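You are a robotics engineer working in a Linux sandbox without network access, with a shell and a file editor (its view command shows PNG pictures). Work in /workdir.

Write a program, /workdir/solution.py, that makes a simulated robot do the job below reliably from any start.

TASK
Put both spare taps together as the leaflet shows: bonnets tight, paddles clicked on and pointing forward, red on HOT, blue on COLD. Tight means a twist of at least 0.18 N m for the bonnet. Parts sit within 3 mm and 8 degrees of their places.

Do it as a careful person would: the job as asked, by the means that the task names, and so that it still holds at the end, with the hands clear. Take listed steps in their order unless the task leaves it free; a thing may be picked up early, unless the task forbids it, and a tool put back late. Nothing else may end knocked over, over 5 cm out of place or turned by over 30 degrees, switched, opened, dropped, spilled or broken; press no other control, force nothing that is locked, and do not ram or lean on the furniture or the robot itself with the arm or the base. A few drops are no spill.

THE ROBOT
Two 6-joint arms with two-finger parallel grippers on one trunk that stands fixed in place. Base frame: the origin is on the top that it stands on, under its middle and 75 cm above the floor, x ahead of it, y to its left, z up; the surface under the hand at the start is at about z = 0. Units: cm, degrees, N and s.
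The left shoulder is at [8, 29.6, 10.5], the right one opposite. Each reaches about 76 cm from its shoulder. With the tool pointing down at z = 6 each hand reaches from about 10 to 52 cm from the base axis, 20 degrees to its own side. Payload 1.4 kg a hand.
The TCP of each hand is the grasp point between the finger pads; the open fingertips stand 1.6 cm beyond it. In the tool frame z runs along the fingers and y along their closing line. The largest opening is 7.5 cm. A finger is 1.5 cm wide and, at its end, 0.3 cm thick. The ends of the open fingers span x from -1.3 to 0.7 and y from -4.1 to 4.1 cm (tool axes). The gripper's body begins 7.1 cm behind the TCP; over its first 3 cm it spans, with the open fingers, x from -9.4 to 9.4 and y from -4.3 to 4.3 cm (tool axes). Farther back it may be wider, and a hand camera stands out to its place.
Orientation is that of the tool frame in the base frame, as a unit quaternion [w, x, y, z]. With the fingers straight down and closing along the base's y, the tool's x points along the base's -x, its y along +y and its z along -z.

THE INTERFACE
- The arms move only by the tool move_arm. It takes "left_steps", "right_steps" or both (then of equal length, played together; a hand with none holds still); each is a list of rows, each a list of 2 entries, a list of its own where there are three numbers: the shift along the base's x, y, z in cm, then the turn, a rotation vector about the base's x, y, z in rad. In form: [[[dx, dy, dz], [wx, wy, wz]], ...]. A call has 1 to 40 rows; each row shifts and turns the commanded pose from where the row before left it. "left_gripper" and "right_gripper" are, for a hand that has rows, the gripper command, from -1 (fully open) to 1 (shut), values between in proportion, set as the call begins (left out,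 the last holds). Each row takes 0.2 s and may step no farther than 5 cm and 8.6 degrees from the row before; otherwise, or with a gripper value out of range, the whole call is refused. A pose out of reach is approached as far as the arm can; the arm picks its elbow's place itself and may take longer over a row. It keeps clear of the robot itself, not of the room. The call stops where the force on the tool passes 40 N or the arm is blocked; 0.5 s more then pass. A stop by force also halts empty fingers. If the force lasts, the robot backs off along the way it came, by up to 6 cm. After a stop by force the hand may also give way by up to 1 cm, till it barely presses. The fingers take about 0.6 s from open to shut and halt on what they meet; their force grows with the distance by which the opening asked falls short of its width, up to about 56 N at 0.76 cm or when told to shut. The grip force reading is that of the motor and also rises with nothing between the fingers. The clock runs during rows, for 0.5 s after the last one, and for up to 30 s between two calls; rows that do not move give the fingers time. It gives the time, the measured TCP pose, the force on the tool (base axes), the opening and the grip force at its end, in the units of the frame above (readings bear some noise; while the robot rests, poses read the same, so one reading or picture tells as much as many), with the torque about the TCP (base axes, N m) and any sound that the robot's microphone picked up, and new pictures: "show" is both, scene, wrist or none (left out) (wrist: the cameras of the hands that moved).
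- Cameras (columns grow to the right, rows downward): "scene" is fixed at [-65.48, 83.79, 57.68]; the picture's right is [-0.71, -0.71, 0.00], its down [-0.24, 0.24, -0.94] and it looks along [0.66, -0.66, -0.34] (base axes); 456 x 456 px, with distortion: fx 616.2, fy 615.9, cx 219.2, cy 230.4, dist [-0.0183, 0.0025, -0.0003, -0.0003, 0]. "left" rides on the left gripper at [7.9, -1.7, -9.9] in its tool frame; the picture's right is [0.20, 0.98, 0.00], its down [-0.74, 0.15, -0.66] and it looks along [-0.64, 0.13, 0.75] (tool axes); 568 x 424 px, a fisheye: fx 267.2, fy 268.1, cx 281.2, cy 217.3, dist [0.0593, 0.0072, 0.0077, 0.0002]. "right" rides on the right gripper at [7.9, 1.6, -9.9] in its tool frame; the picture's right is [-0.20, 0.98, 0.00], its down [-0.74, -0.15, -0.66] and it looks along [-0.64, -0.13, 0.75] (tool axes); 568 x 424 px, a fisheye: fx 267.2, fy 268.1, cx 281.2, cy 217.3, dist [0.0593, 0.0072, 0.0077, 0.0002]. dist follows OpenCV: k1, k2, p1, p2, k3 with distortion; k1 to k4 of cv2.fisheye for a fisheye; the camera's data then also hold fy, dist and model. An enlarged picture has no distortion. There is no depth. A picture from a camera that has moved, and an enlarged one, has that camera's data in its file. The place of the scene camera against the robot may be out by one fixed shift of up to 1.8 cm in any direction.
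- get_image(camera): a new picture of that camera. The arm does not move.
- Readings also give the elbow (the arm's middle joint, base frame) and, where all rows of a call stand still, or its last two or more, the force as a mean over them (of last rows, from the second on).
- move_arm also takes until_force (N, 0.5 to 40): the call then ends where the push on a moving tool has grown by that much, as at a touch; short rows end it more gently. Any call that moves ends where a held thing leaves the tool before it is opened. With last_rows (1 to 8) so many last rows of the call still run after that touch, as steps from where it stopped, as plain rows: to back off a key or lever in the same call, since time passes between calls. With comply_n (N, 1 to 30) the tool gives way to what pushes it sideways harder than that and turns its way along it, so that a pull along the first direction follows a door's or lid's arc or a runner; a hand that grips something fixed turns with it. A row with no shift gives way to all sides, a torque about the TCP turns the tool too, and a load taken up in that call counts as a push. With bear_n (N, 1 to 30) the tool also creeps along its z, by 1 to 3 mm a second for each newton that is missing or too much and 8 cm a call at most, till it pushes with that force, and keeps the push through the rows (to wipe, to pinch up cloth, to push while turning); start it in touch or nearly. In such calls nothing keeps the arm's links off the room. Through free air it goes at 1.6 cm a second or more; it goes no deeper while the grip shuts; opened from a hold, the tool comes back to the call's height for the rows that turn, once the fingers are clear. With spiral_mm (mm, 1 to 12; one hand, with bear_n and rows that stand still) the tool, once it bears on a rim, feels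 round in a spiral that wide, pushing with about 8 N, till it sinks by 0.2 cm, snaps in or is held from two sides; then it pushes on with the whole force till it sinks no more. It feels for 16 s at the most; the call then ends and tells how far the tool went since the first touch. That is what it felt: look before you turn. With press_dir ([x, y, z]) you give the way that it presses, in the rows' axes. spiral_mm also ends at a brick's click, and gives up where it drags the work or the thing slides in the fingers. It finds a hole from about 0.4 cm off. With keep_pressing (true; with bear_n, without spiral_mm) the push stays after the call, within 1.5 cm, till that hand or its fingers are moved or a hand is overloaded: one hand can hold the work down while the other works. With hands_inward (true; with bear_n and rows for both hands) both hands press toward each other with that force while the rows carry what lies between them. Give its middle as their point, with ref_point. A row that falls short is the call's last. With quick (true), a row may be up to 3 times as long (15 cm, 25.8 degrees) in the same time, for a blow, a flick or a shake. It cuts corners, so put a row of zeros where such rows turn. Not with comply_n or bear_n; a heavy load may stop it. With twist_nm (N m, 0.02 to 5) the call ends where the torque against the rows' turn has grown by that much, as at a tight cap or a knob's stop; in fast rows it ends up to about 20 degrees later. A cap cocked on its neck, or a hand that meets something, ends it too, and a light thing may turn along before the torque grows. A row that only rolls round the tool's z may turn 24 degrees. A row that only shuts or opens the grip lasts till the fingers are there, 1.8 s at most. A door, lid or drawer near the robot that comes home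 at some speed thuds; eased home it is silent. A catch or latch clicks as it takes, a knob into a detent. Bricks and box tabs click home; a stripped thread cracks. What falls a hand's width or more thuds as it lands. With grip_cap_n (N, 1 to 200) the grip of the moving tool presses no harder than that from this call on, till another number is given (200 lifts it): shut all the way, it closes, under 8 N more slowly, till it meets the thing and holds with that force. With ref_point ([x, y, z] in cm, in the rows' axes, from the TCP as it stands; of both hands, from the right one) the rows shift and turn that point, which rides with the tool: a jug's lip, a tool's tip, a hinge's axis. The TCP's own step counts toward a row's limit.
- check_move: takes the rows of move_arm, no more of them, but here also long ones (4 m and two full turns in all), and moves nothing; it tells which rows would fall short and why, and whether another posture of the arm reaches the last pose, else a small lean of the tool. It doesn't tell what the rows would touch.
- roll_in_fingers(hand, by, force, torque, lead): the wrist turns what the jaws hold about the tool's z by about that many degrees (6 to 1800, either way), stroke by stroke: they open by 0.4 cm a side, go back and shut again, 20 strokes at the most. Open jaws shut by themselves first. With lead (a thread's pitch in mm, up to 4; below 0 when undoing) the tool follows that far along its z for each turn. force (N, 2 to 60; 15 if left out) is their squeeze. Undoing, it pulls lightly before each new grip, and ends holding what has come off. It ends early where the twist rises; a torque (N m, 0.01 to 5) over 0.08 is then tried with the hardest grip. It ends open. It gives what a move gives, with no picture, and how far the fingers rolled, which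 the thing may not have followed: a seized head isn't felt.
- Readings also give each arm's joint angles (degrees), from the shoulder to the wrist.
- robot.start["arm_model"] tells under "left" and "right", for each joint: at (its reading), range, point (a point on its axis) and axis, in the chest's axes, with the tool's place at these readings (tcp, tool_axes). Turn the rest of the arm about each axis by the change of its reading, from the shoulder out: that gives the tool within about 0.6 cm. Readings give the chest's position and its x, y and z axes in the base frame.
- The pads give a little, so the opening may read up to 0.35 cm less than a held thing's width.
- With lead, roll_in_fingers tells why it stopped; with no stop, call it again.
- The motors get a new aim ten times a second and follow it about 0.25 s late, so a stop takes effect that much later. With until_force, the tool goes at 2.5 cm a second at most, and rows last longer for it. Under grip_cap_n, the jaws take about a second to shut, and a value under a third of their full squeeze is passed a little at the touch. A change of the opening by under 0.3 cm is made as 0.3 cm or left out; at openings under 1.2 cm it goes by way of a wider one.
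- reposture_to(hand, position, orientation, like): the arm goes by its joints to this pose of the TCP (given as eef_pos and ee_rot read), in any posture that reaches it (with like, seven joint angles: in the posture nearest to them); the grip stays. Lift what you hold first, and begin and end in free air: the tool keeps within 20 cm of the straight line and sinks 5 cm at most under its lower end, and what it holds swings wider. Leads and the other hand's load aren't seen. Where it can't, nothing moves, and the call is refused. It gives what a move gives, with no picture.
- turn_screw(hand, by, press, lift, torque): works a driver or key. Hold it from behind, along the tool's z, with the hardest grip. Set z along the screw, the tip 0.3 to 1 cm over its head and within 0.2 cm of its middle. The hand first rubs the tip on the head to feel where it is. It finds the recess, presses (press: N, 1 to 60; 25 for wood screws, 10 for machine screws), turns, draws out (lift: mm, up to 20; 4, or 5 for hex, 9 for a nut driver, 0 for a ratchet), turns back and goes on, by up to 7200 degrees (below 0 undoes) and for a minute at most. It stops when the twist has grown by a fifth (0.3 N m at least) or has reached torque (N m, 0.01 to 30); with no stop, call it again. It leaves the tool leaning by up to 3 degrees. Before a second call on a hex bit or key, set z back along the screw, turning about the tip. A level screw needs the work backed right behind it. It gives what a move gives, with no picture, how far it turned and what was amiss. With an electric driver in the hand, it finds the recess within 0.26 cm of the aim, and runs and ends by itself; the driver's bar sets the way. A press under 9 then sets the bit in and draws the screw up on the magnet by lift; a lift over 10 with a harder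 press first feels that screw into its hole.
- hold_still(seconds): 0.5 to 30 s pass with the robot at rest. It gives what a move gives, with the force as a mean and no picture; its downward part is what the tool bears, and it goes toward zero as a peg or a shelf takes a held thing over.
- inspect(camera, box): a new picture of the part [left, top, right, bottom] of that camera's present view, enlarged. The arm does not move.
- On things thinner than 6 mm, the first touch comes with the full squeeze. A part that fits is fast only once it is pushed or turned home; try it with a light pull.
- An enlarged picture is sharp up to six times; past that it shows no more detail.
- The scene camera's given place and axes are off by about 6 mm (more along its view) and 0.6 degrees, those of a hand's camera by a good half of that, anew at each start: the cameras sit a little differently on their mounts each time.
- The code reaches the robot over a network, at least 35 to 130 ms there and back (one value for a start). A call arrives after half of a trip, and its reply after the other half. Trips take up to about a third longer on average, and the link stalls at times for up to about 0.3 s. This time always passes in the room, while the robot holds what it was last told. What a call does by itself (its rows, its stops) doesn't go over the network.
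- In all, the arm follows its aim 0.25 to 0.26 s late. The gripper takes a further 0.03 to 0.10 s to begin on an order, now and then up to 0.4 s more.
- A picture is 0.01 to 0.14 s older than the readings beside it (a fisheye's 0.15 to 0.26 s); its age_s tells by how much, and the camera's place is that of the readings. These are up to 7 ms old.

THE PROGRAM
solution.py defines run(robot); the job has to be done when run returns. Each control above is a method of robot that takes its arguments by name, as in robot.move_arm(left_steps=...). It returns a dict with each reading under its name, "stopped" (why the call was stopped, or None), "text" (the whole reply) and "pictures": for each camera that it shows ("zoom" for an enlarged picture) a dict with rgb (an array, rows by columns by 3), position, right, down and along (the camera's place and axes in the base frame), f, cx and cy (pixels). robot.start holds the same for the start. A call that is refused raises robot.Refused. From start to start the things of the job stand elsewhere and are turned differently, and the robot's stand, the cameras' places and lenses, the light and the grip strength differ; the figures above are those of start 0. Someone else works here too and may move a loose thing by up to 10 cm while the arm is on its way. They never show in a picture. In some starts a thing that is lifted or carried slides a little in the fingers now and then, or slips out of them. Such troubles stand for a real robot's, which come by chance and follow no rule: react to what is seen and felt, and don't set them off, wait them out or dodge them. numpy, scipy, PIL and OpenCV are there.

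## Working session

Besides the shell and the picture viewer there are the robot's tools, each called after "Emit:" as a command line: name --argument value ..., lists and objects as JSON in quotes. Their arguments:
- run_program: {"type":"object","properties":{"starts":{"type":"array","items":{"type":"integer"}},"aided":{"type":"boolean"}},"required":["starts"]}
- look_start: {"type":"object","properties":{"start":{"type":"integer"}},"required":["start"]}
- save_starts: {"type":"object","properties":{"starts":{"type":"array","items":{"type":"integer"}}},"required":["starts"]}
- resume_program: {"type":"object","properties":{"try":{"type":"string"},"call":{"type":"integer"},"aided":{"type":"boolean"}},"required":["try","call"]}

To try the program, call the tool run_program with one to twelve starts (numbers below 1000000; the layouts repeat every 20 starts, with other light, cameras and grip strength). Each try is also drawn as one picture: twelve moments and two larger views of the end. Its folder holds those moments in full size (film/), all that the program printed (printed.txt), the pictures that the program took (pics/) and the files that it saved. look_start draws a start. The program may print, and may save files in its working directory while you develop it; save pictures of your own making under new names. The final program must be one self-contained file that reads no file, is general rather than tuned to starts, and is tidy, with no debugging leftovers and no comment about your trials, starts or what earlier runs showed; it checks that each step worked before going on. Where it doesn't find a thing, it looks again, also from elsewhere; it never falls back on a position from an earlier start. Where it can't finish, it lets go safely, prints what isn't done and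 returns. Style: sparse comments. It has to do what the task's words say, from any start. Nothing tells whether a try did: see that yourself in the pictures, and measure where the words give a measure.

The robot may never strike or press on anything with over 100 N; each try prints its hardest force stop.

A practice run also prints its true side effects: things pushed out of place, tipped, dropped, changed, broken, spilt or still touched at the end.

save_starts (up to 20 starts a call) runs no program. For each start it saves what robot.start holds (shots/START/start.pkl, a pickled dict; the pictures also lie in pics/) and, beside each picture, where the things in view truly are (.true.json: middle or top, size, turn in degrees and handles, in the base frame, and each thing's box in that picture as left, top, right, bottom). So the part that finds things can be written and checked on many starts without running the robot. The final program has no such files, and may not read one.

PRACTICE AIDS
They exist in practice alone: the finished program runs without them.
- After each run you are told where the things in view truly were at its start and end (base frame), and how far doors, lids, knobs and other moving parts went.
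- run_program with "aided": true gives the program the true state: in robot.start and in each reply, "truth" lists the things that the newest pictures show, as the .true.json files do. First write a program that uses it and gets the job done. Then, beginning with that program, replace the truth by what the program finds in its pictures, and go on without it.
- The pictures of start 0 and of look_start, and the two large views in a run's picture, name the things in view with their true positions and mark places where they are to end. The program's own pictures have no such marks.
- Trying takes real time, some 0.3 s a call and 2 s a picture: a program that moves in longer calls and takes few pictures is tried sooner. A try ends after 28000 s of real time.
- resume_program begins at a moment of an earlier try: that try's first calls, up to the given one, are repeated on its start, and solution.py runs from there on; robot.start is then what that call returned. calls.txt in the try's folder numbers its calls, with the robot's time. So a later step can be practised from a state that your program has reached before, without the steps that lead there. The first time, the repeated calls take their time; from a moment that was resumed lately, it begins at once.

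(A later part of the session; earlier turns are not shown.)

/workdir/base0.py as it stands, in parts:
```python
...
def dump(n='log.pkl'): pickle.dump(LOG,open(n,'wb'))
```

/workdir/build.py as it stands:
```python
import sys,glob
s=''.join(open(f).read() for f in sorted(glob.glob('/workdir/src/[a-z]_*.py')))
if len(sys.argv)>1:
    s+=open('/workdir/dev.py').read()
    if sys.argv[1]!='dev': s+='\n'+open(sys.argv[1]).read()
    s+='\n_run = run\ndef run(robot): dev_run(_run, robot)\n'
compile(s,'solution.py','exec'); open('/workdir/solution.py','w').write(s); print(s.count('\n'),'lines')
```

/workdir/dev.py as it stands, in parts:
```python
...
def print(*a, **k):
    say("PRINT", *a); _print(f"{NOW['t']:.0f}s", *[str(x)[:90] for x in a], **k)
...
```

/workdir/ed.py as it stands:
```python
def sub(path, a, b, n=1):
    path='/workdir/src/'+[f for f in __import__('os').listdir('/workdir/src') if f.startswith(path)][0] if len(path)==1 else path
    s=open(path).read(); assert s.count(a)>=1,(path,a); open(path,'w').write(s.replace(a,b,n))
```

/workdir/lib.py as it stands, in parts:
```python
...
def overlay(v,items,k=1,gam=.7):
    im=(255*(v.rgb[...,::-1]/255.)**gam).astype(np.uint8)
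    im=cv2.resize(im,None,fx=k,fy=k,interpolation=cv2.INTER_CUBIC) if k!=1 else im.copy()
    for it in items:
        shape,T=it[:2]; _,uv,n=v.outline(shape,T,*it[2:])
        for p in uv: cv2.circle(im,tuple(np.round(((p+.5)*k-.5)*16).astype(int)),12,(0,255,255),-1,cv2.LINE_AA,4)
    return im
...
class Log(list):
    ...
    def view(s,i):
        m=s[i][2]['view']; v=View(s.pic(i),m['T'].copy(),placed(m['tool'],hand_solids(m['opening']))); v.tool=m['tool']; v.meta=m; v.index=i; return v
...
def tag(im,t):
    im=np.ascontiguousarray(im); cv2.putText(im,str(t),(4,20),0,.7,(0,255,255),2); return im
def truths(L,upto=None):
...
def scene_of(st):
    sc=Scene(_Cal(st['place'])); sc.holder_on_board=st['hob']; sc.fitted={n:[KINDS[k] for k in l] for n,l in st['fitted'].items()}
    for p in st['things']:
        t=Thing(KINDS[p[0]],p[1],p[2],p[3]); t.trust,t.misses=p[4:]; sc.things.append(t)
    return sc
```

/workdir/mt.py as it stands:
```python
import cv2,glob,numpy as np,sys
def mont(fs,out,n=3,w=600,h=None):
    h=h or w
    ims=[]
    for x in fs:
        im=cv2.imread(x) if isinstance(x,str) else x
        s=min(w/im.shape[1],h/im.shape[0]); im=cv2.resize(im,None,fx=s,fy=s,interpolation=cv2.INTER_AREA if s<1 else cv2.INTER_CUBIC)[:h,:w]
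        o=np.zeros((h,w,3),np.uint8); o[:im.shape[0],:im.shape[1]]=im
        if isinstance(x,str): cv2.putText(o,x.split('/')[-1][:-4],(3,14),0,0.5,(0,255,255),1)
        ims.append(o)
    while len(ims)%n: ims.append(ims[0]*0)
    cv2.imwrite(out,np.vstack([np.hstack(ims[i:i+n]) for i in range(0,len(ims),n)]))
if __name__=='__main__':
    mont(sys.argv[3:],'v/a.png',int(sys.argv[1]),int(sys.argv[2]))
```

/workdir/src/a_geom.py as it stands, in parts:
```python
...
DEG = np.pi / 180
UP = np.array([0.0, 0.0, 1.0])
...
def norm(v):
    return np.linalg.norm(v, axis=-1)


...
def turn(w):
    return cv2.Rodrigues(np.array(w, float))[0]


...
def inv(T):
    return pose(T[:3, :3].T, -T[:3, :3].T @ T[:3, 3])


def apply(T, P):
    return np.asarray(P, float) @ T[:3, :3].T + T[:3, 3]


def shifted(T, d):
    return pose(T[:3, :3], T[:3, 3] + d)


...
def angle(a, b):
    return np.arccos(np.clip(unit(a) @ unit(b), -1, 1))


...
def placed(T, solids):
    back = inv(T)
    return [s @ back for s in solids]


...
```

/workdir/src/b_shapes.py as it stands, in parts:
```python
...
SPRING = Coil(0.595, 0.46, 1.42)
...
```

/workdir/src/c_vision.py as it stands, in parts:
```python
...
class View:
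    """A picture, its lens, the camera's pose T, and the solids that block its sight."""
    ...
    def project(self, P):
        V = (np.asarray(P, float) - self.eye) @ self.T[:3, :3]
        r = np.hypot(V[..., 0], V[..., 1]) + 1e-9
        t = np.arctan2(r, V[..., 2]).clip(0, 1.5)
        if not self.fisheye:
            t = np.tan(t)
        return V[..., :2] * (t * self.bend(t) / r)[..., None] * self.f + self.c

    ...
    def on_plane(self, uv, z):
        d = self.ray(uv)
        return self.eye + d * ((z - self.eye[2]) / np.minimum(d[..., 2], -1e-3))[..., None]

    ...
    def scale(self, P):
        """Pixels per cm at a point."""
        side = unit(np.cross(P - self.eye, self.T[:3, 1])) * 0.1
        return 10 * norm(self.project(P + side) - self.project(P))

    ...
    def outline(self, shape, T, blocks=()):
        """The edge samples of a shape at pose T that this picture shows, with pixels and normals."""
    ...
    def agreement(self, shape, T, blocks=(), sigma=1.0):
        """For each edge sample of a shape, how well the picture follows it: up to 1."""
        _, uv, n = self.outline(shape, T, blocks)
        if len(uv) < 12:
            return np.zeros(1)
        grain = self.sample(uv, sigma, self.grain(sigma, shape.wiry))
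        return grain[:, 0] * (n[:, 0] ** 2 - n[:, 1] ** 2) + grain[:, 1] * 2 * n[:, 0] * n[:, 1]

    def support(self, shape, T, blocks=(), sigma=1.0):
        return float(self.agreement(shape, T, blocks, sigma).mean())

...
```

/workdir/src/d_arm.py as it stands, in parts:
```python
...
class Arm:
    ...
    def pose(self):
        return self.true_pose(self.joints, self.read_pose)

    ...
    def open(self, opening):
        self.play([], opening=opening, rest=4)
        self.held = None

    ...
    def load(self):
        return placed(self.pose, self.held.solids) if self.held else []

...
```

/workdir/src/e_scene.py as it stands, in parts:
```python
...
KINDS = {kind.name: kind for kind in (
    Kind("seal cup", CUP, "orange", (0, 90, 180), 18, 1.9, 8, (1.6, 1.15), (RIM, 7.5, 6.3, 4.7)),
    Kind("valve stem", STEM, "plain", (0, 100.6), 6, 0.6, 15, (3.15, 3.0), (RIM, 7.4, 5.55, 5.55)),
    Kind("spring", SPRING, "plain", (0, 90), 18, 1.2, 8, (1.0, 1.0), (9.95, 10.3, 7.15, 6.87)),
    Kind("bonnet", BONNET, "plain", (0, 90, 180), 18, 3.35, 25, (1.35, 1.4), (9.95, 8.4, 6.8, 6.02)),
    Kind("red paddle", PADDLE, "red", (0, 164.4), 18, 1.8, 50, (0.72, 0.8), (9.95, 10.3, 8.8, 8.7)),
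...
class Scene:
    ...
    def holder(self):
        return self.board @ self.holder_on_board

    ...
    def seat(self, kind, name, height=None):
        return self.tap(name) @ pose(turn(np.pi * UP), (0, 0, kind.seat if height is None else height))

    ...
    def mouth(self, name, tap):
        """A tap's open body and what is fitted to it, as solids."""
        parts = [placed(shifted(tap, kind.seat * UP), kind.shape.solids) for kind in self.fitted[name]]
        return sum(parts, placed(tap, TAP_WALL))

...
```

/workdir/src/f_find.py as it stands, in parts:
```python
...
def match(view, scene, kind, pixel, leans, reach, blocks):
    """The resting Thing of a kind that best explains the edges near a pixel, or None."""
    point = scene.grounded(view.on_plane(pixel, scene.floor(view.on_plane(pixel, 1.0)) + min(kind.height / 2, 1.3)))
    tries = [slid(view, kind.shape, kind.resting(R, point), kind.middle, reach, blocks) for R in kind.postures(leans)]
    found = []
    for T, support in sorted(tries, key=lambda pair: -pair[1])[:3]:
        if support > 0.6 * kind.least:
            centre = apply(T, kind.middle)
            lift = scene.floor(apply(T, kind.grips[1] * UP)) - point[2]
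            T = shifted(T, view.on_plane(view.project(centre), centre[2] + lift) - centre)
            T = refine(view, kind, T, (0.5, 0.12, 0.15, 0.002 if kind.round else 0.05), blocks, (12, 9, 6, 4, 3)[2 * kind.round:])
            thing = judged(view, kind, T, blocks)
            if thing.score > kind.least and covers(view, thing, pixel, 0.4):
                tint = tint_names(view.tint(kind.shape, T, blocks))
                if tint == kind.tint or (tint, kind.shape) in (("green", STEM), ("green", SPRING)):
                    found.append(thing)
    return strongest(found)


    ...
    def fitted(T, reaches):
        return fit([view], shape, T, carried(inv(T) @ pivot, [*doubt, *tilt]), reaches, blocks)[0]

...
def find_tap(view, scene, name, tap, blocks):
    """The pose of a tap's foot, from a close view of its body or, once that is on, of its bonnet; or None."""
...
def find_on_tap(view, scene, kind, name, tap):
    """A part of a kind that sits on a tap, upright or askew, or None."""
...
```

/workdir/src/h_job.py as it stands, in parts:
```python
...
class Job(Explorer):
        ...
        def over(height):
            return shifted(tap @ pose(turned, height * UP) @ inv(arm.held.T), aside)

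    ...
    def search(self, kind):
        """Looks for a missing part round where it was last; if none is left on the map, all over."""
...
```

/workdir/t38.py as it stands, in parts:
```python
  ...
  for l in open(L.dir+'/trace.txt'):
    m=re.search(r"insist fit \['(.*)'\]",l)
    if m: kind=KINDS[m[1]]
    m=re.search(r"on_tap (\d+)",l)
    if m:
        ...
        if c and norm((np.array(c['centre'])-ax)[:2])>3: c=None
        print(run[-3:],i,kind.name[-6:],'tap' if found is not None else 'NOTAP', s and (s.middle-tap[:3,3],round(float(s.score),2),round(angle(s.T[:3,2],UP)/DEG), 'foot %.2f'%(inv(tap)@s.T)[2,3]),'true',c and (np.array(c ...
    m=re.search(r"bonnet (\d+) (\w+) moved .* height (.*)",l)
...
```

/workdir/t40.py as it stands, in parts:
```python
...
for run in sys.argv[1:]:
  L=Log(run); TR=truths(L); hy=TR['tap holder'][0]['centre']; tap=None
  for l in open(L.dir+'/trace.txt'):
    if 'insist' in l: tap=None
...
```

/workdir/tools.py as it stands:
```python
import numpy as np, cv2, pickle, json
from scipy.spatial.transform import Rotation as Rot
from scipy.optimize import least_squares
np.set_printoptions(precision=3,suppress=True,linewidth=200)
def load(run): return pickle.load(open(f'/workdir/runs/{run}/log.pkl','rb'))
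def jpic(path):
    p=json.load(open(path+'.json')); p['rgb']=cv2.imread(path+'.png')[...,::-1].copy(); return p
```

```bash
cd /workdir && cat > t41.py <<'E'
from lib import *
import sys,re,time
np.set_printoptions(precision=2,suppress=True,linewidth=200)
def tr(L,i):
    t=L[i][2].get('truth') or []
    if isinstance(t,dict): t=sum((v['things'] if isinstance(v,dict) else v for v in t.values()),[])
    return t
order=list(KINDS.values()); n=0
for run in sys.argv[1:]:
  L=Log(run); TR=truths(L); hy=TR['tap holder'][0]['centre']; kind=None
  for l in open(L.dir+'/trace.txt'):
    m=re.search(r"insist fit \['(.*)'\]",l)
    if m: kind=KINDS[m[1]]
    m=re.search(r"on_tap (\d+)",l)
    if m:
        i=int(m[1]); v=L.view(i); meta=v.meta; sc=scene_of(meta['state']); name='HOT' if v.tool[1,3]>sc.holder[1,3] else 'COLD'
        tap=sc.tap(name); found=find_tap(v,sc,name,tap,placed(sc.seat(kind,name,kind.release),kind.shape.solids)); tap=found if found is not None and kind.round else tap
        s=find_on_tap(v,sc,kind,name,tap); n+=1
        ax=np.array([hy[0]-.215,hy[1]+5*(1 if name=='HOT' else -1),0])
        c=min((x for x in tr(L,i) if x['name']==kind.name),key=lambda x:norm((np.array(x['centre'])-ax)[:2]),default=None)
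        if c and norm((np.array(c['centre'])-ax)[:2])>3: c=None
        if not s or not c or norm(s.middle-tap[:3,3]-np.array(c['centre'])+ax)>.27 or s.score<kind.least+.12 or found is None:
            print(run[-3:],i,kind.name[-6:],'tap' if found is not None else 'NOTAP', s and (s.middle-tap[:3,3],round(float(s.score),2),round(angle(s.T[:3,2],UP)/DEG), 'foot %.2f'%(inv(tap)@s.T)[2,3]),'true',c and (np.array(c['centre'])-ax,c['tilt']),flush=True)
        j=order.index(kind)
        if j<3 and s:
            sc.fitted[name].append(kind); nk=order[j+1]; s=find_on_tap(v,sc,nk,name,tap)
            if s: print('  FALSE',run[-3:],i,nk.name,s.middle-tap[:3,3],round(float(s.score),2),round(angle(s.T[:3,2],UP)/DEG),flush=True)
print(n)
E
time timeout 570 python3 t41.py 019_start201 019_start202 019_start204 019_start206 019_start212 019_start214 019_start218
```

```text
  FALSE 201 347 spring [-0.31  0.01  7.72] 0.46 0
  FALSE 201 386 spring [-0.08  0.34  7.54] 0.41 0
201 743 paddle tap None true None
201 798 paddle tap None true None
201 851 paddle tap None true None
  FALSE 202 178 spring [-0.3   0.1   7.55] 0.37 0
204 136 al cup tap (array([-0.05, -0.12,  6.01]), 0.84, 2, 'foot 4.95') true (array([0.02, 0.  , 5.7 ]), 0)
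  FALSE 204 221 spring [-0.28  0.06  7.58] 0.4 0
  FALSE 204 265 spring [0.29 0.17 7.58] 0.35 0
  FALSE 206 180 spring [-0.32  0.12  7.61] 0.38 0
  FALSE 206 223 spring [0.32 0.09 7.61] 0.39 0
206 517 paddle tap None true None
206 668 paddle tap None true None
206 723 paddle tap None true None
  FALSE 212 191 spring [-0.14 -0.27  7.6 ] 0.31 0
  FALSE 212 219 spring [-0.34  0.02  7.55] 0.32 0
  FALSE 214 143 spring [-0.23  0.26  7.54] 0.43 0
  FALSE 214 170 spring [-0.32  0.13  7.54] 0.26 0
214 425 paddle tap None true None
  FALSE 218 310 spring [-0.35 -0.13  7.55] 0.43 0
  FALSE 218 338 spring [-0.33 -0.04  7.56] 0.43 0
218 423 bonnet tap (array([-0.15,  0.05,  8.36]), 0.79, 2, 'foot 7.04') true (array([0.02, 0.  , 8.1 ]), 0)
218 667 paddle tap None true None
218 768 paddle tap None true None
77
real	1m59.295s
user	1m58.875s
sys	0m0.520s
```

```bash
cd /workdir && cat > t42.py <<'E'
from lib import *
import sys,re,time
np.set_printoptions(precision=2,suppress=True,linewidth=200)
K=KINDS['spring']; out=[]
for run in sorted(glob.glob('runs/019_start2*')):
  L=Log(run[5:]); kind=None
  for l in open(L.dir+'/trace.txt'):
    m=re.search(r"insist fit \['(.*)'\]",l)
    if m: kind=KINDS[m[1]]
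    m=re.search(r"on_tap (\d+)",l)
    if m and kind.name in('spring','valve stem'):
        i=int(m[1]); v=L.view(i); sc=scene_of(v.meta['state']); name='HOT' if v.tool[1,3]>sc.holder[1,3] else 'COLD'
        tap=sc.tap(name); tap=find_tap(v,sc,name,tap,placed(sc.seat(kind,name,kind.release),kind.shape.solids))
        if kind is not K: sc.fitted[name].append(kind)
        out.append((run[-3:],i,kind is K,L.pic(i),v.T,v.blocks,v.meta['state'],name,tap))
pickle.dump(out,open('/tmp/springs.pkl','wb')); print(len(out))
E
cat > t43.py <<'E'
from lib import *
import sys
np.set_printoptions(precision=2,suppress=True,linewidth=200)
K=KINDS['spring']; ims={True:[],False:[]}; S={True:[],False:[]}
for run,i,real,pic,T,blocks,st,name,tap in pickle.load(open('/tmp/springs.pkl','rb')):
    v=View(pic,T,blocks); sc=scene_of(st)
    if not real: sc.fitted[name].append(KINDS['valve stem'])
    s=find_on_tap(v,sc,K,name,tap); S[real].append(s.score if s else 0)
    c=v.project(apply(tap,7.6*UP)).astype(int); r=int(1.5*v.scale(apply(tap,7.6*UP)))
    im=overlay(v,[(K.shape,s.T,sc.mouth(name,tap))] if s and len(sys.argv)>1 else [])
    ims[real].append(tag(im[max(c[1]-r,0):c[1]+r,max(c[0]-r,0):c[0]+r],f"{run} {i} {s and round(float(s.score),2)}"))
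for k in S: print(k,np.sort(S[k]))
mont(ims[True][:15]+ims[False][:10],'v/a.png',5,280)
E
rm -f v/a.png; timeout 200 python3 t42.py && timeout 300 python3 t43.py
```

```text
29
True [0.53 0.53 0.55 0.58 0.61 0.62 0.62 0.62 0.64 0.64 0.67 0.67 0.67 0.68 0.71]
False [0.   0.26 0.31 0.32 0.35 0.37 0.38 0.39 0.4  0.41 0.43 0.43 0.43 0.46]
```

View /workdir/v/a.png

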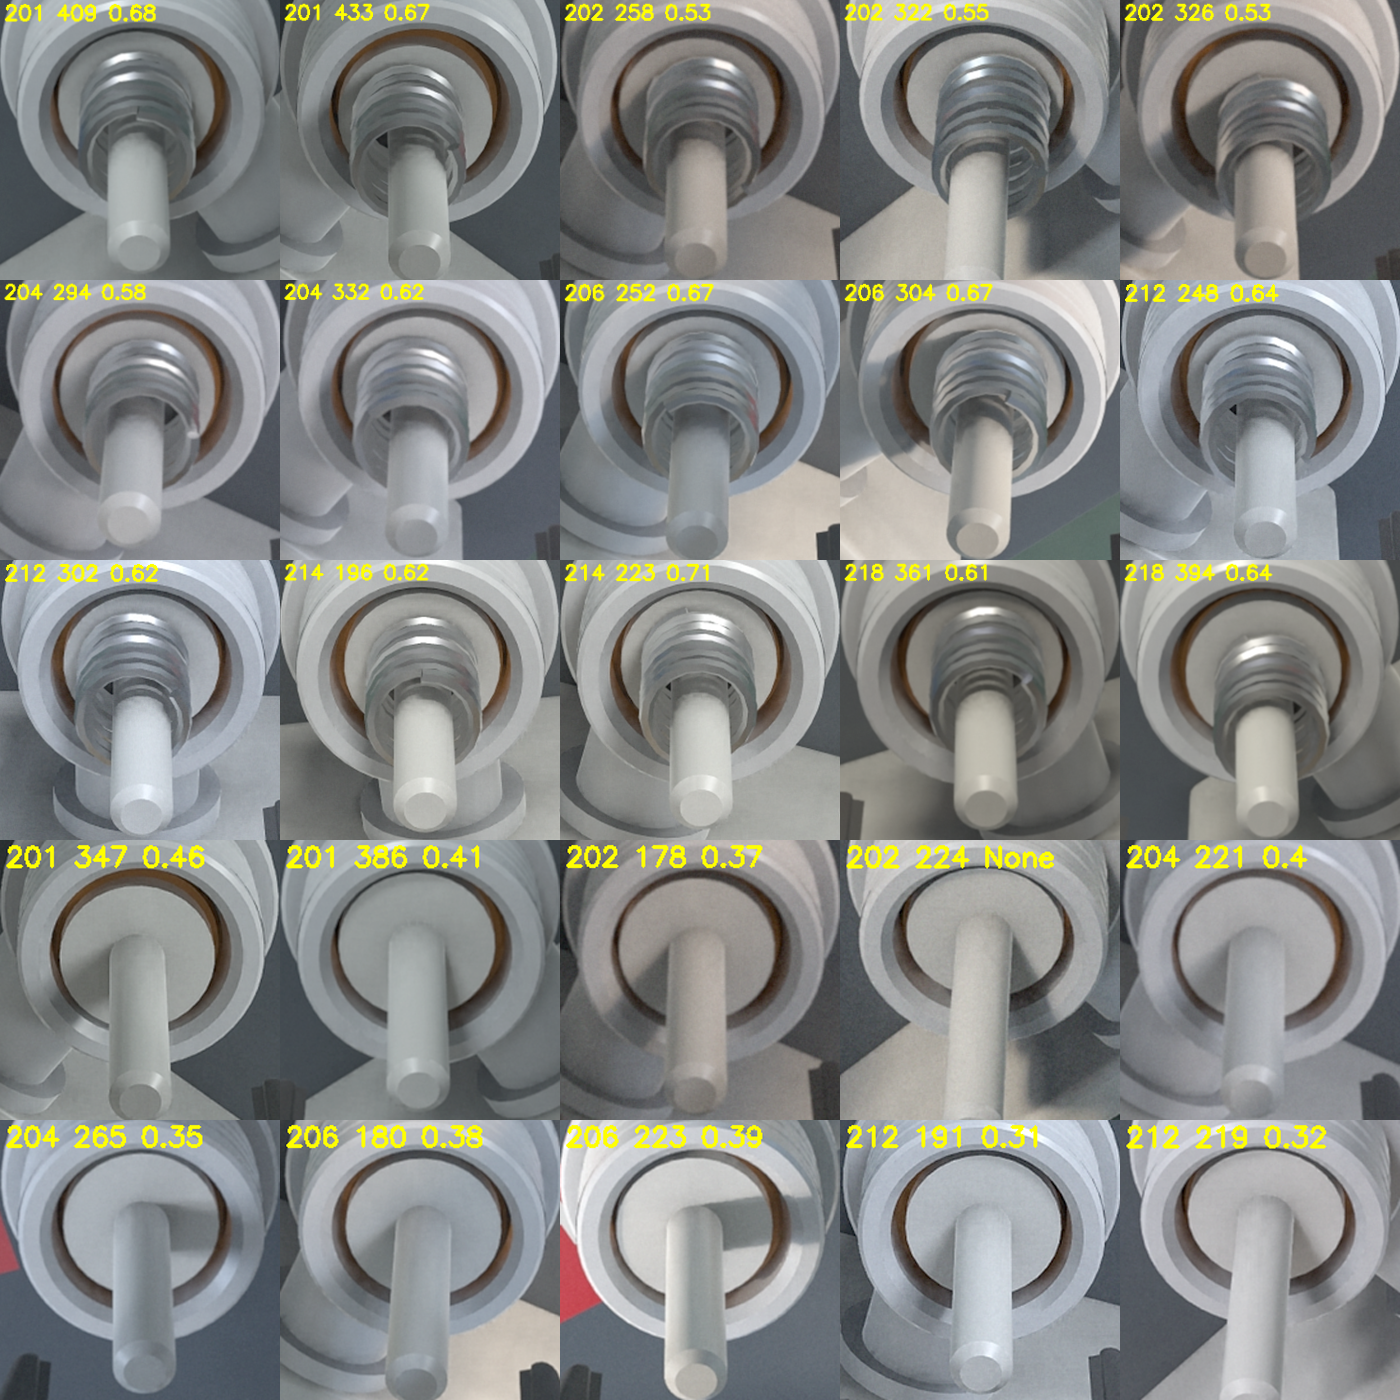

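```bash
cd /workdir && cat > t44.py <<'E'
from lib import *
import sys
np.set_printoptions(precision=2,suppress=True,linewidth=200)
K=KINDS['spring']; S={True:[],False:[]}
for run,i,real,pic,T,blocks,st,name,tap in pickle.load(open('/tmp/springs.pkl','rb')):
    v=View(pic,T,blocks); sc=scene_of(st)
    if not real: sc.fitted[name].append(KINDS['valve stem'])
    b=sc.mouth(name,tap); s=find_on_tap(v,sc,K,name,tap)
    if not s: continue
    uv=v.outline(SPRING,s.T,b)[1]; over=norm((v.on_plane(uv,6.9)-tap[:3,3])[:,:2])<.7
    T0=shifted(tap,6.95*UP); uv0=v.outline(SPRING,T0,b)[1]; o0=norm((v.on_plane(uv0,6.9)-tap[:3,3])[:,:2])<.7
    S[real].append((v.agreement(SPRING,s.T,b)[over].mean(),over.sum(),v.agreement(SPRING,T0,b)[o0].mean(),o0.sum(),v.support(SPRING,T0,b)))
for k in S: print(k); print(np.array(S[k]).T)
E
timeout 300 python3 t44.py
```

```text
True
[[  0.69   0.68   0.54   0.54   0.61   0.61   0.65   0.68   0.7    0.65   0.66   0.63   0.73   0.62   0.69]
 [143.   122.   152.   111.   113.   156.   135.   142.   131.   144.   127.   149.   151.   137.   107.  ]
 [  0.63   0.37   0.47   0.37   0.34   0.54   0.42   0.6    0.52   0.56   0.47   0.56   0.63   0.54   0.43]
 [131.   134.   127.    98.   130.   143.   132.   127.   122.   126.   126.   131.   131.   131.   133.  ]
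 [  0.59   0.31   0.46   0.22   0.27   0.49   0.35   0.59   0.45   0.51   0.38   0.56   0.58   0.45   0.37]]
False
[[  0.25   0.24   0.21   0.19   0.16   0.17   0.29   0.14   0.23   0.14   0.2    0.25   0.16]
 [116.   109.   108.   121.   104.   108.   110.   115.    87.   103.    88.   101.   108.  ]
 [  0.    -0.03  -0.01   0.01  -0.02  -0.02  -0.04  -0.03  -0.01  -0.01  -0.04  -0.02  -0.  ]
 [133.   136.   128.   131.   136.   122.   132.   130.   108.   137.    98.   132.   132.  ]
 [  0.02  -0.04  -0.01  -0.    -0.03  -0.04  -0.06  -0.04  -0.15   0.    -0.18  -0.01   0.02]]
```

```bash
cd /workdir && python3 - <<'E'
from ed import sub
sub('f','''    found = []
    for tilts, step, least in (([np.zeros(3)], 0.15, kind.least), (askew, 0.4, 0.5)):
        feet = [tap @ pose(turn(np.pi * UP), z * UP) for z in np.arange(kind.seat, kind.entry + 0.1, step)]
''','''    # The tap's rim can pass for a spring, so a low one has to show against the stem's plain disc.
    bare = wiry and view.support(kind.shape, shifted(tap, 6.95 * UP), blocks) < 0.1
    found = []
    for tilts, step, least in (([np.zeros(3)], 0.15, max(kind.least, 0.35 + 0.1 * bare)), (askew, 0.4, 0.5)):
        feet = [tap @ pose(turn(np.pi * UP), z * UP) for z in np.arange(kind.seat + 1.5 * bare, kind.entry + 0.1, step)]
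''')
E
timeout 300 python3 t43.py; python3 build.py dev
```

```text
True [0.53 0.53 0.55 0.58 0.61 0.62 0.62 0.62 0.64 0.64 0.67 0.67 0.67 0.68 0.71]
False [0 0 0 0 0 0 0 0 0 0 0 0 0 0]
2133 lines
```

Emit:
run_program --starts '[223,225,227,228,229,230,231,233]' --aided true

```text
start 223: the program ran to its end; ended at 889 s after 493 calls; force stops 0; side effects: none; picture: runs/020_start223/film.png
truly, at the start (base frame, cm): seal cup middle [17.9, -6.8, 1.5], turned 36.0 degrees; valve stem middle [39.7, 24.4, 2.2], turned -44.0 degrees; spring middle [23.8, 13.1, 1.2], turned -54.0 degrees; seal cup middle [16.6, 3.3, 1.5], turned 173.0 degrees; valve stem middle [22.1, -21.4, 2.7], turned 104.0 degrees; spring middle [31.0, -27.5, 1.2], turned -21.0 degrees; bonnet middle [31.7, 9.0, 1.8], turned -49.0 degrees; red paddle middle [28.5, -33.4, 1.3], turned 25.0 degrees; bonnet middle [32.4, -22.5, 1.8], turned 144.0 degrees; blue paddle middle [22.1, 27.0, 0.8], turned 103.0 degrees; leaflet middle [55.6, -36.2, 13.3], turned -90.0 degrees; red hot water paddle middle [45.4, 35.1, 20.0], turned to -0.0 degrees (shut 0.0, open 20.0); blue cold water paddle middle [45.0, 24.8, 20.0], turned to -0.0 degrees (shut 0.0, open 20.0); drip tray grille middle [48.2, 30.2, 2.8], turned -92.0 degrees; drip tray middle [48.2, 30.2, 1.9], turned -92.0 degrees; tap holder middle [28.5, -8.0, 3.8], turned -90.0 degrees
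truly, at the end (base frame, cm): valve stem middle [28.2, -12.9, 7.7], turned 105.0 degrees; bonnet middle [28.3, -3.0, 7.3], turned -107.0 degrees; red paddle middle [26.2, -3.0, 9.5], turned -89.0 degrees; bonnet middle [28.2, -13.0, 7.3], turned 100.0 degrees; blue paddle middle [26.2, -13.0, 9.5], turned -90.0 degrees; red hot water paddle middle [45.4, 35.1, 20.0], turned to -0.0 degrees (shut 0.0, open 20.0); blue cold water paddle middle [45.0, 24.8, 20.0], turned to -0.0 degrees (shut 0.0, open 20.0); drip tray grille middle [48.2, 30.2, 2.8], turned -92.0 degrees; drip tray middle [48.2, 30.2, 1.9], turned -92.0 degrees; leaflet middle [55.6, -36.2, 13.3], turned -90.0 degrees; tap holder middle [28.5, -8.0, 3.8], turned -90.0 degrees; tap kit board middle [28.5, -8.0, 0.7], turned -90.0 degrees; water dispenser middle [59.0, 29.7, 19.3], turned -92.0 degrees; dispenser plug middle [37.0, -72.5, 18.0], turned 180.0 degrees; bottle seat middle [61.3, 29.6, 35.3], turned -92.0 degrees
truly, parts that move: red hot water paddle turns from 0 (shut) to 20 (open) degrees: -0 at the start, -0 to -0 on the way, -0 at the end; blue cold water paddle turns from 0 (shut) to 20 (open) degrees: -0 at the start, -0 to 0.4 on the way, -0 at the end
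111s stopped in row 9 (right hand): the held thing left the tool; trying again
889s both taps are put together
889s real 1831 cpu 143 calls 493

start 225: the program ran to its end; ended at 906 s after 509 calls; force stops 0; side effects: spilled 4 ml or g; something was spilt; picture: runs/020_start225/film.png
truly, at the start (base frame, cm): seal cup middle [24.9, 17.4, 1.5], turned -169.0 degrees; valve stem middle [22.7, 27.2, 2.7], turned 103.0 degrees; spring middle [35.0, 26.4, 1.2], turned 145.0 degrees; seal cup middle [20.7, 16.8, 1.5], turned 23.0 degrees; valve stem middle [27.5, -17.2, 2.7], turned 46.0 degrees; spring middle [16.5, -18.6, 1.2], turned 38.0 degrees; bonnet middle [29.7, 20.4, 1.8], turned -132.0 degrees; red paddle middle [18.9, -12.7, 1.3], turned 26.0 degrees; bonnet middle [30.0, -13.0, 1.8], turned -90.0 degrees; blue paddle middle [20.2, 38.3, 0.8], turned 153.0 degrees; leaflet middle [55.6, -21.7, 13.3], turned -97.0 degrees; tap holder middle [28.5, 2.0, 3.8], turned -90.0 degrees; tap kit board middle [28.5, 2.0, 0.7], turned -90.0 degrees; red hot water paddle middle [45.4, 45.1, 20.0], turned to -0.0 degrees (shut 0.0, open 20.0); drip tray grille middle [48.2, 40.2, 2.8], turned -92.0 degrees; drip tray middle [48.2, 40.2, 1.9], turned -92.0 degrees
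truly, at the end (base frame, cm): valve stem middle [28.3, -3.0, 7.7], turned 63.0 degrees; bonnet middle [28.3, 7.0, 7.3], turned -155.0 degrees; red paddle middle [26.3, 7.0, 9.5], turned -90.0 degrees; bonnet middle [28.3, -3.0, 7.3], turned -161.0 degrees; blue paddle middle [26.2, -3.0, 9.5], turned -90.0 degrees; blue cold water paddle middle [45.0, 34.8, 20.0], turned to -0.0 degrees (shut 0.0, open 20.0); drip tray grille middle [48.2, 40.2, 2.8], turned -92.0 degrees; drip tray middle [48.2, 40.2, 1.9], turned -92.0 degrees; dispenser plug middle [37.0, -62.5, 18.0], turned 180.0 degrees; leaflet middle [55.6, -21.7, 13.3], turned -97.0 degrees; tap holder middle [28.5, 2.0, 3.8], turned -90.0 degrees; tap kit board middle [28.5, 2.0, 0.7], turned -90.0 degrees; water dispenser middle [59.0, 39.7, 19.3], turned -92.0 degrees; grey and yellow cloth middle [57.3, 12.3, 1.1], its own corners [[49.1, 19.0, 0.3], [44.2, 19.5, 0.3], [55.0, 22.8, 0.3], [48.2, 15.5, 0.8]], 32% lying open
truly, parts that move: red hot water paddle turns from 0 (shut) to 20 (open) degrees: -0 at the start, -0 to -0 on the way, -0 at the end; blue cold water paddle turns from 0 (shut) to 20 (open) degrees: -0 at the start, -0 to 12.1 on the way, -0 at the end
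784s no blue paddle is to be had; trying again
906s both taps are put together
906s real 1889 cpu 163 calls 509

start 227: the program ran to its end; ended at 916 s after 548 calls; force stops 0; side effects: none; picture: runs/020_start227/film.png
truly, at the start (base frame, cm): seal cup middle [16.6, 7.6, 1.5], turned -140.0 degrees; valve stem middle [33.3, 35.6, 2.2], turned 48.0 degrees; spring middle [16.9, 36.9, 0.7], turned 124.0 degrees; seal cup middle [22.9, -13.9, 1.5], turned -124.0 degrees; valve stem middle [19.4, -23.2, 2.7], turned -22.0 degrees; spring middle [16.6, 2.5, 1.2], turned -59.0 degrees; bonnet middle [28.7, 16.9, 1.8], turned -113.0 degrees; red paddle middle [30.9, -18.6, 1.3], turned 107.0 degrees; bonnet middle [30.0, -13.0, 1.8], turned -90.0 degrees; blue paddle middle [27.1, 25.0, 1.3], turned 176.0 degrees; blue cold water paddle middle [45.0, 34.8, 20.0], turned to -0.0 degrees (shut 0.0, open 20.0); leaflet middle [57.3, -18.9, 13.3], turned -91.0 degrees; tap holder middle [28.5, 2.0, 3.8], turned -90.0 degrees; tap kit board middle [28.5, 2.0, 0.7], turned -90.0 degrees; drip tray grille middle [48.2, 40.2, 2.8], turned -92.0 degrees; red hot water paddle middle [45.4, 45.1, 20.0], turned to -0.0 degrees (shut 0.0, open 20.0)
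truly, at the end (base frame, cm): valve stem middle [28.3, -3.0, 7.7], turned 15.0 degrees; bonnet middle [28.3, 7.0, 7.3], turned 121.0 degrees; red paddle middle [26.3, 7.0, 9.5], turned -90.0 degrees; bonnet middle [28.3, -3.0, 7.3], turned -97.0 degrees; blue paddle middle [26.2, -3.0, 9.5], turned -90.0 degrees; blue cold water paddle middle [45.0, 34.8, 20.0], turned to -0.0 degrees (shut 0.0, open 20.0); red hot water paddle middle [45.4, 45.1, 20.0], turned to -0.0 degrees (shut 0.0, open 20.0); drip tray grille middle [48.2, 40.2, 2.8], turned -92.0 degrees; drip tray middle [48.2, 40.2, 1.9], turned -92.0 degrees; dispenser plug middle [37.0, -62.5, 18.0], turned 180.0 degrees; leaflet middle [57.3, -18.9, 13.3], turned -91.0 degrees; tap holder middle [28.5, 2.0, 3.8], turned -90.0 degrees; tap kit board middle [28.5, 2.0, 0.7], turned -90.0 degrees; water dispenser middle [59.0, 39.7, 19.3], turned -92.0 degrees; grey and yellow cloth middle [57.3, 12.3, 1.1], its own corners [[49.1, 19.0, 0.3], [44.2, 19.5, 0.3], [55.0, 22.8, 0.3], [48.2, 15.5, 0.8]], 32% lying open; bottle seat middle [61.3, 39.6, 35.3], turned -92.0 degrees
truly, parts that move: blue cold water paddle turns from 0 (shut) to 20 (open) degrees: -0 at the start, -0 to -0 on the way, -0 at the end; red hot water paddle turns from 0 (shut) to 20 (open) degrees: -0 at the start, -0 to -0 on the way, -0 at the end
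112s the seal cup did not go onto the HOT tap; trying again
299s the spring did not go onto the HOT tap; trying again
318s the spring did not go onto the HOT tap; trying again
916s both taps are put together
916s real 1814 cpu 148 calls 548

start 228: the program ran to its end; ended at 1217 s after 662 calls; force stops 0; side effects: spilled 4 ml or g; something was spilt; picture: runs/020_start228/film.png
truly, at the start (base frame, cm): seal cup middle [27.7, -21.7, 1.5], turned -60.0 degrees; valve stem middle [22.1, 16.3, 2.7], turned 92.0 degrees; spring middle [24.0, 20.5, 1.2], turned 38.0 degrees; seal cup middle [22.8, -25.1, 1.5], turned -54.0 degrees; valve stem middle [25.5, -29.7, 2.7], turned 167.0 degrees; bonnet middle [32.5, 9.6, 1.8], turned -35.0 degrees; red paddle middle [19.2, -14.6, 1.3], turned -169.0 degrees; bonnet middle [31.9, -24.7, 1.8], turned -178.0 degrees; blue paddle middle [30.3, 20.3, 1.0], turned -22.0 degrees; leaflet middle [55.5, -35.2, 13.3], turned -88.0 degrees; red hot water paddle middle [45.4, 35.1, 20.0], turned to -0.0 degrees (shut 0.0, open 20.0); blue cold water paddle middle [45.0, 24.8, 20.0], turned to -0.0 degrees (shut 0.0, open 20.0); drip tray grille middle [48.2, 30.2, 2.8], turned -92.0 degrees; drip tray middle [48.2, 30.2, 1.9], turned -92.0 degrees; tap holder middle [28.5, -8.0, 3.8], turned -90.0 degrees; tap kit board middle [28.5, -8.0, 0.7], turned -90.0 degrees
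truly, at the end (base frame, cm): valve stem middle [28.2, -13.0, 7.7], turned -157.0 degrees; bonnet middle [28.3, -3.0, 7.3], turned -92.0 degrees; red paddle middle [26.2, -3.0, 9.5], turned -90.0 degrees; bonnet middle [28.3, -13.0, 7.3], turned 49.0 degrees; blue paddle middle [26.2, -13.0, 9.5], turned -90.0 degrees; red hot water paddle middle [45.4, 35.1, 20.0], turned to -0.0 degrees (shut 0.0, open 20.0); blue cold water paddle middle [45.0, 24.8, 20.0], turned to -0.0 degrees (shut 0.0, open 20.0); drip tray grille middle [48.2, 30.2, 2.8], turned -92.0 degrees; drip tray middle [48.2, 30.2, 1.9], turned -92.0 degrees; leaflet middle [55.5, -35.2, 13.3], turned -88.0 degrees; tap holder middle [28.5, -8.0, 3.8], turned -90.0 degrees; tap kit board middle [28.5, -8.0, 0.7], turned -90.0 degrees; water dispenser middle [59.0, 29.7, 19.3], turned -92.0 degrees; dispenser plug middle [37.0, -72.5, 18.0], turned 180.0 degrees; bottle seat middle [61.3, 29.7, 35.3], turned -92.0 degrees
truly, parts that move: red hot water paddle turns from 0 (shut) to 20 (open) degrees: -0 at the start, -0 to -0 on the way, -0 at the end; blue cold water paddle turns from 0 (shut) to 20 (open) degrees: -0 at the start, -0 to 13.4 on the way, -0 at the end
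160s the seal cup is not where it was; trying again
371s stopped in row 8 (right hand): the held thing left the tool; trying again
584s the spring did not go onto the HOT tap; trying again
598s the spring did not go onto the HOT tap; trying again
816s stopped in row 9 (left hand): the held thing left the tool; trying again
1067s no way found to get the part onto a tap; trying again
1078s no way found to get the part onto a tap; trying again
1090s no way found to get the part onto a tap; trying again
1217s both taps are put together
1217s real 2612 cpu 291 calls 662

start 229: the program ran to its end; ended at 571 s after 309 calls; force stops 0; side effects: none; picture: runs/020_start229/film.png
truly, at the start (base frame, cm): seal cup middle [25.7, -23.5, 1.5], turned -82.0 degrees; valve stem middle [34.2, 20.1, 2.7], turned -77.0 degrees; spring middle [24.0, 14.5, 1.2], turned 123.0 degrees; seal cup middle [21.1, -14.0, 1.5], turned -89.0 degrees; valve stem middle [22.0, -24.8, 2.7], turned -105.0 degrees; bonnet middle [33.5, 9.7, 1.8], turned 32.0 degrees; red paddle middle [31.6, -31.9, 1.3], turned 70.0 degrees; bonnet middle [30.0, -23.0, 1.8], turned -90.0 degrees; blue paddle middle [15.0, 15.7, 1.0], turned -179.0 degrees; red hot water paddle middle [45.4, 35.1, 20.0], turned to -0.0 degrees (shut 0.0, open 20.0); leaflet middle [59.5, -30.1, 13.3], turned -92.0 degrees; blue cold water paddle middle [45.0, 24.8, 20.0], turned to -0.0 degrees (shut 0.0, open 20.0); drip tray grille middle [48.2, 30.2, 2.8], turned -92.0 degrees; drip tray middle [48.2, 30.2, 1.9], turned -92.0 degrees; tap holder middle [28.5, -8.0, 3.8], turned -90.0 degrees; tap kit board middle [28.5, -8.0, 0.7], turned -90.0 degrees
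truly, at the end (base frame, cm): valve stem middle [30.0, 6.4, 1.2], turned -4.0 degrees; spring middle [24.0, 14.5, 1.2], turned 123.0 degrees; seal cup middle [28.3, -3.0, 5.7], turned -84.0 degrees; valve stem middle [28.3, -13.0, 7.7], turned -85.0 degrees; spring middle [17.9, -29.0, 1.2], turned 127.0 degrees; bonnet middle [33.5, 9.7, 1.8], turned 32.0 degrees; red paddle middle [31.6, -31.9, 1.3], turned 70.0 degrees; bonnet middle [30.0, -23.0, 1.8], turned -90.0 degrees; blue paddle middle [15.0, 15.7, 1.0], turned -179.0 degrees; red hot water paddle middle [45.4, 35.1, 20.0], turned to -0.0 degrees (shut 0.0, open 20.0); blue cold water paddle middle [45.0, 24.8, 20.0], turned to -0.0 degrees (shut 0.0, open 20.0); drip tray grille middle [48.2, 30.2, 2.8], turned -92.0 degrees; drip tray middle [48.2, 30.2, 1.9], turned -92.0 degrees; tap holder middle [28.5, -8.0, 3.8], turned -90.0 degrees; tap kit board middle [28.5, -8.0, 0.7], turned -90.0 degrees; leaflet middle [59.5, -30.1, 13.3], turned -92.0 degrees
truly, parts that move: red hot water paddle turns from 0 (shut) to 20 (open) degrees: -0 at the start, -0 to -0 on the way, -0 at the end; blue cold water paddle turns from 0 (shut) to 20 (open) degrees: -0 at the start, -0 to -0 on the way, -0 at the end
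186s stopped in row 14 (left hand): the held thing left the tool; trying again
212s no way found to get the part onto a tap; trying again
212s no way found to get the part onto a tap; trying again
321s no valve stem is to be had; trying again
321s no way found to get the part onto a tap; trying again
321s no way found to get the part onto a tap; trying again
426s no valve stem is to be had; trying again
426s no way found to get the part onto a tap; trying again
426s no way found to get the part onto a tap; trying again
536s no valve stem is to be had; trying again
536s no way found to get the part onto a tap; trying again
536s no way found to get the part onto a tap; trying again
536s giving up: too many setbacks
571s not done: valve stem on HOT, spring on HOT, spring on COLD, bonnet on HOT, bonnet on COLD,
571s real 1201 cpu 292 calls 309

start 230: the program ran to its end; ended at 757 s after 361 calls; force stops 0; side effects: something was spilt; picture: runs/020_start230/film.png
truly, at the start (base frame, cm): seal cup middle [19.5, 10.2, 1.5], turned 79.0 degrees; valve stem middle [24.6, 25.1, 2.7], turned -115.0 degrees; spring middle [34.8, 27.7, 1.2], turned -115.0 degrees; seal cup middle [21.0, 1.2, 1.5], turned -91.0 degrees; valve stem middle [21.8, -20.7, 2.7], turned 14.0 degrees; spring middle [17.4, -13.1, 1.2], turned -152.0 degrees; bonnet middle [28.9, 15.9, 1.8], turned 73.0 degrees; red paddle middle [30.0, -23.9, 1.3], turned -18.0 degrees; bonnet middle [30.0, -13.0, 1.8], turned -90.0 degrees; blue paddle middle [28.4, 33.6, 1.0], turned -147.0 degrees; leaflet middle [53.5, -20.9, 13.3], turned -92.0 degrees; blue cold water paddle middle [45.0, 34.8, 20.0], turned to -0.0 degrees (shut 0.0, open 20.0); tap holder middle [28.5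, 2.0, 3.8], turned -90.0 degrees; drip tray grille middle [48.2, 40.2, 2.8], turned -92.0 degrees; tap kit board middle [28.5, 2.0, 0.7], turned -90.0 degrees; red hot water paddle middle [45.4, 45.1, 20.0], turned to -0.0 degrees (shut 0.0, open 20.0)
truly, at the end (base frame, cm): valve stem middle [28.3, 7.0, 7.7], turned -146.0 degrees; spring middle [28.4, 7.0, 7.7], turned 143.0 degrees; valve stem middle [28.3, -3.1, 7.7], turned 64.0 degrees; spring middle [26.3, -4.6, 2.3], turned -159.0 degrees; bonnet middle [28.9, 15.9, 1.8], turned 73.0 degrees; red paddle middle [30.0, -23.9, 1.3], turned -18.0 degrees; bonnet middle [30.0, -13.0, 1.8], turned -90.0 degrees; blue paddle middle [28.4, 33.6, 1.0], turned -147.0 degrees; blue cold water paddle middle [45.0, 34.8, 20.0], turned to -0.0 degrees (shut 0.0, open 20.0); drip tray grille middle [48.2, 40.2, 2.8], turned -92.0 degrees; drip tray middle [48.2, 40.2, 1.9], turned -92.0 degrees; leaflet middle [53.5, -20.9, 13.3], turned -92.0 degrees; dispenser plug middle [37.0, -62.5, 18.0], turned 180.0 degrees; tap holder middle [28.5, 2.0, 3.8], turned -90.0 degrees; tap kit board middle [28.5, 2.0, 0.7], turned -90.0 degrees; water dispenser middle [59.0, 39.7, 19.3], turned -92.0 degrees
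truly, parts that move: blue cold water paddle turns from 0 (shut) to 20 (open) degrees: -0 at the start, -0 to 6.6 on the way, -0 at the end; red hot water paddle turns from 0 (shut) to 20 (open) degrees: -0 at the start, -0 to -0 on the way, -0 at the end
102s the seal cup did not go onto the HOT tap; trying again
250s stopped in row 11 (right hand): the held thing left the tool; trying again
339s the spring is not where it was; trying again
376s the spring is not where it was; trying again
438s the fingers missed the spring; trying again
486s the fingers missed the spring; trying again
526s the spring is not where it was; trying again
583s the fingers missed the spring; trying again
642s the fingers missed the spring; trying again
646s no way found to get the part onto a tap; trying again
647s no way found to get the part onto a tap; trying again
677s the spring is not where it was; trying again
721s the spring is not where it was; trying again
748s the spring is not where it was; trying again
748s giving up: too many setbacks
757s not done: spring on COLD, bonnet on HOT, bonnet on COLD, red paddle on HOT, blue paddle on
757s real 1470 cpu 253 calls 361

start 231: the program ran to its end; ended at 903 s after 580 calls; force stops 0; side effects: none; picture: runs/020_start231/film.png
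truly, at the start (base frame, cm): seal cup middle [17.6, -15.4, 1.5], turned -33.0 degrees; valve stem middle [17.1, 29.9, 2.7], turned -101.0 degrees; spring middle [32.3, 26.3, 1.2], turned -89.0 degrees; seal cup middle [24.3, -23.3, 1.5], turned 38.0 degrees; valve stem middle [31.1, -23.1, 2.7], turned 13.0 degrees; spring middle [19.8, -9.3, 1.2], turned -85.0 degrees; bonnet middle [34.0, 18.3, 1.8], turned 162.0 degrees; red paddle middle [18.9, -22.8, 1.3], turned 3.0 degrees; bonnet middle [30.0, -13.0, 1.8], turned -90.0 degrees; blue paddle middle [26.2, 25.8, 1.3], turned -81.0 degrees; blue cold water paddle middle [45.0, 34.8, 20.0], turned to -0.0 degrees (shut 0.0, open 20.0); leaflet middle [57.6, -21.8, 13.3], turned -78.0 degrees; tap holder middle [28.5, 2.0, 3.8], turned -90.0 degrees; tap kit board middle [28.5, 2.0, 0.7], turned -90.0 degrees; drip tray grille middle [48.2, 40.2, 2.8], turned -92.0 degrees; red hot water paddle middle [45.4, 45.1, 20.0], turned to -0.0 degrees (shut 0.0, open 20.0)
truly, at the end (base frame, cm): valve stem middle [28.3, -2.8, 7.7], turned 17.0 degrees; bonnet middle [28.4, 7.2, 7.3], turned -160.0 degrees; red paddle middle [26.3, 7.2, 9.5], turned -90.0 degrees; bonnet middle [28.3, -2.8, 7.3], turned -106.0 degrees; blue paddle middle [26.3, -2.8, 9.5], turned -90.0 degrees; blue cold water paddle middle [45.0, 34.8, 20.0], turned to -0.0 degrees (shut 0.0, open 20.0); red hot water paddle middle [45.4, 45.1, 20.0], turned to -0.0 degrees (shut 0.0, open 20.0); drip tray grille middle [48.2, 40.2, 2.8], turned -92.0 degrees; drip tray middle [48.2, 40.2, 1.9], turned -92.0 degrees; dispenser plug middle [37.0, -62.5, 18.0], turned 180.0 degrees; leaflet middle [57.6, -21.8, 13.3], turned -78.0 degrees;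 tap holder middle [28.5, 2.2, 3.8], turned -90.0 degrees; tap kit board middle [28.5, 2.1, 0.7], turned -90.0 degrees; water dispenser middle [59.0, 39.7, 19.3], turned -92.0 degrees; grey and yellow cloth middle [57.3, 12.3, 1.1], its own corners [[49.1, 19.0, 0.3], [44.2, 19.5, 0.3], [55.0, 22.8, 0.3], [48.2, 15.5, 0.8]], 32% lying open
truly, parts that move: blue cold water paddle turns from 0 (shut) to 20 (open) degrees: -0 at the start, -0 to -0 on the way, -0 at the end; red hot water paddle turns from 0 (shut) to 20 (open) degrees: -0 at the start, -0 to -0 on the way, -0 at the end
100s the seal cup did not go onto the COLD tap; trying again
130s the left arm fell short; trying again
148s the left arm fell short; trying again
304s the valve stem did not go onto the HOT tap; trying again
352s the valve stem did not go onto the HOT tap; trying again
903s both taps are put together
903s real 1920 cpu 113 calls 580

start 233: the program ran to its end; ended at 605 s after 309 calls; force stops 0; side effects: none; picture: runs/020_start233/film.png
truly, at the start (base frame, cm): seal cup middle [19.0, -3.7, 1.5], turned 78.0 degrees; valve stem middle [17.1, 12.9, 2.7], turned 21.0 degrees; spring middle [26.8, 13.6, 1.2], turned 76.0 degrees; seal cup middle [25.5, 5.9, 1.5], turned -72.0 degrees; valve stem middle [22.6, -29.1, 2.7], turned -26.0 degrees; spring middle [20.2, -12.2, 1.2], turned 25.0 degrees; bonnet middle [33.0, 7.2, 1.8], turned 104.0 degrees; red paddle middle [27.6, -30.0, 1.3], turned 21.0 degrees; bonnet middle [30.0, -23.0, 1.8], turned -90.0 degrees; blue paddle middle [30.2, 19.3, 1.2], turned -172.0 degrees; leaflet middle [59.1, -33.6, 13.3], turned -90.0 degrees; blue cold water paddle middle [45.0, 24.8, 20.0], turned to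 -0.0 degrees (shut 0.0, open 20.0); drip tray grille middle [48.2, 30.2, 2.8], turned -92.0 degrees; drip tray middle [48.2, 30.2, 1.9], turned -92.0 degrees; tap holder middle [28.5, -8.0, 3.8], turned -90.0 degrees; tap kit board middle [28.5, -8.0, 0.7], turned -90.0 degrees
truly, at the end (base frame, cm): seal cup middle [28.3, -13.0, 5.7], turned 52.0 degrees; valve stem middle [28.3, -3.0, 7.7], turned 22.0 degrees; spring middle [28.3, -3.1, 7.7], turned 45.0 degrees; valve stem middle [19.7, -18.8, 1.2], turned -84.0 degrees; spring middle [28.4, -13.0, 7.4], turned 63.0 degrees; bonnet middle [33.0, 7.2, 1.8], turned 104.0 degrees; red paddle middle [27.6, -30.0, 1.3], turned 21.0 degrees; bonnet middle [30.0, -23.0, 1.8], turned -90.0 degrees; red hot water paddle middle [45.4, 35.1, 20.0], turned to -0.0 degrees (shut 0.0, open 20.0); blue cold water paddle middle [45.0, 24.8, 20.0], turned to -0.0 degrees (shut 0.0, open 20.0); drip tray grille middle [48.2, 30.2, 2.8], turned -92.0 degrees; drip tray middle [48.2, 30.2, 1.9], turned -92.0 degrees; tap holder middle [28.5, -8.0, 3.8], turned -90.0 degrees; tap kit board middle [28.5, -8.0, 0.7], turned -90.0 degrees; leaflet middle [59.1, -33.6, 13.3], turned -90.0 degrees; water dispenser middle [59.0, 29.7, 19.3], turned -92.0 degrees
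truly, parts that move: blue cold water paddle turns from 0 (shut) to 20 (open) degrees: -0 at the start, -0 to -0 on the way, -0 at the end; red hot water paddle turns from 0 (shut) to 20 (open) degrees: -0 at the start, -0 to -0 on the way, -0 at the end
242s the spring did not go onto the COLD tap; trying again
266s the fingers missed the spring; trying again
326s the spring is not where it was; trying again
379s the spring is not where it was; trying again
399s the spring is not where it was; trying again
402s no way found to get the part onto a tap; trying again
402s no way found to get the part onto a tap; trying again
452s the spring is not where it was; trying again
453s no way found to get the part onto a tap; trying again
455s no way found to get the part onto a tap; trying again
476s the spring is not where it was; trying again
559s the fingers missed the spring; trying again
594s the spring is not where it was; trying again
596s no way found to get the part onto a tap; trying again
596s giving up: too many setbacks
604s not done: spring on COLD, bonnet on HOT, bonnet on COLD, red paddle on HOT, blue paddle on
604s real 1185 cpu 232 calls 309
```

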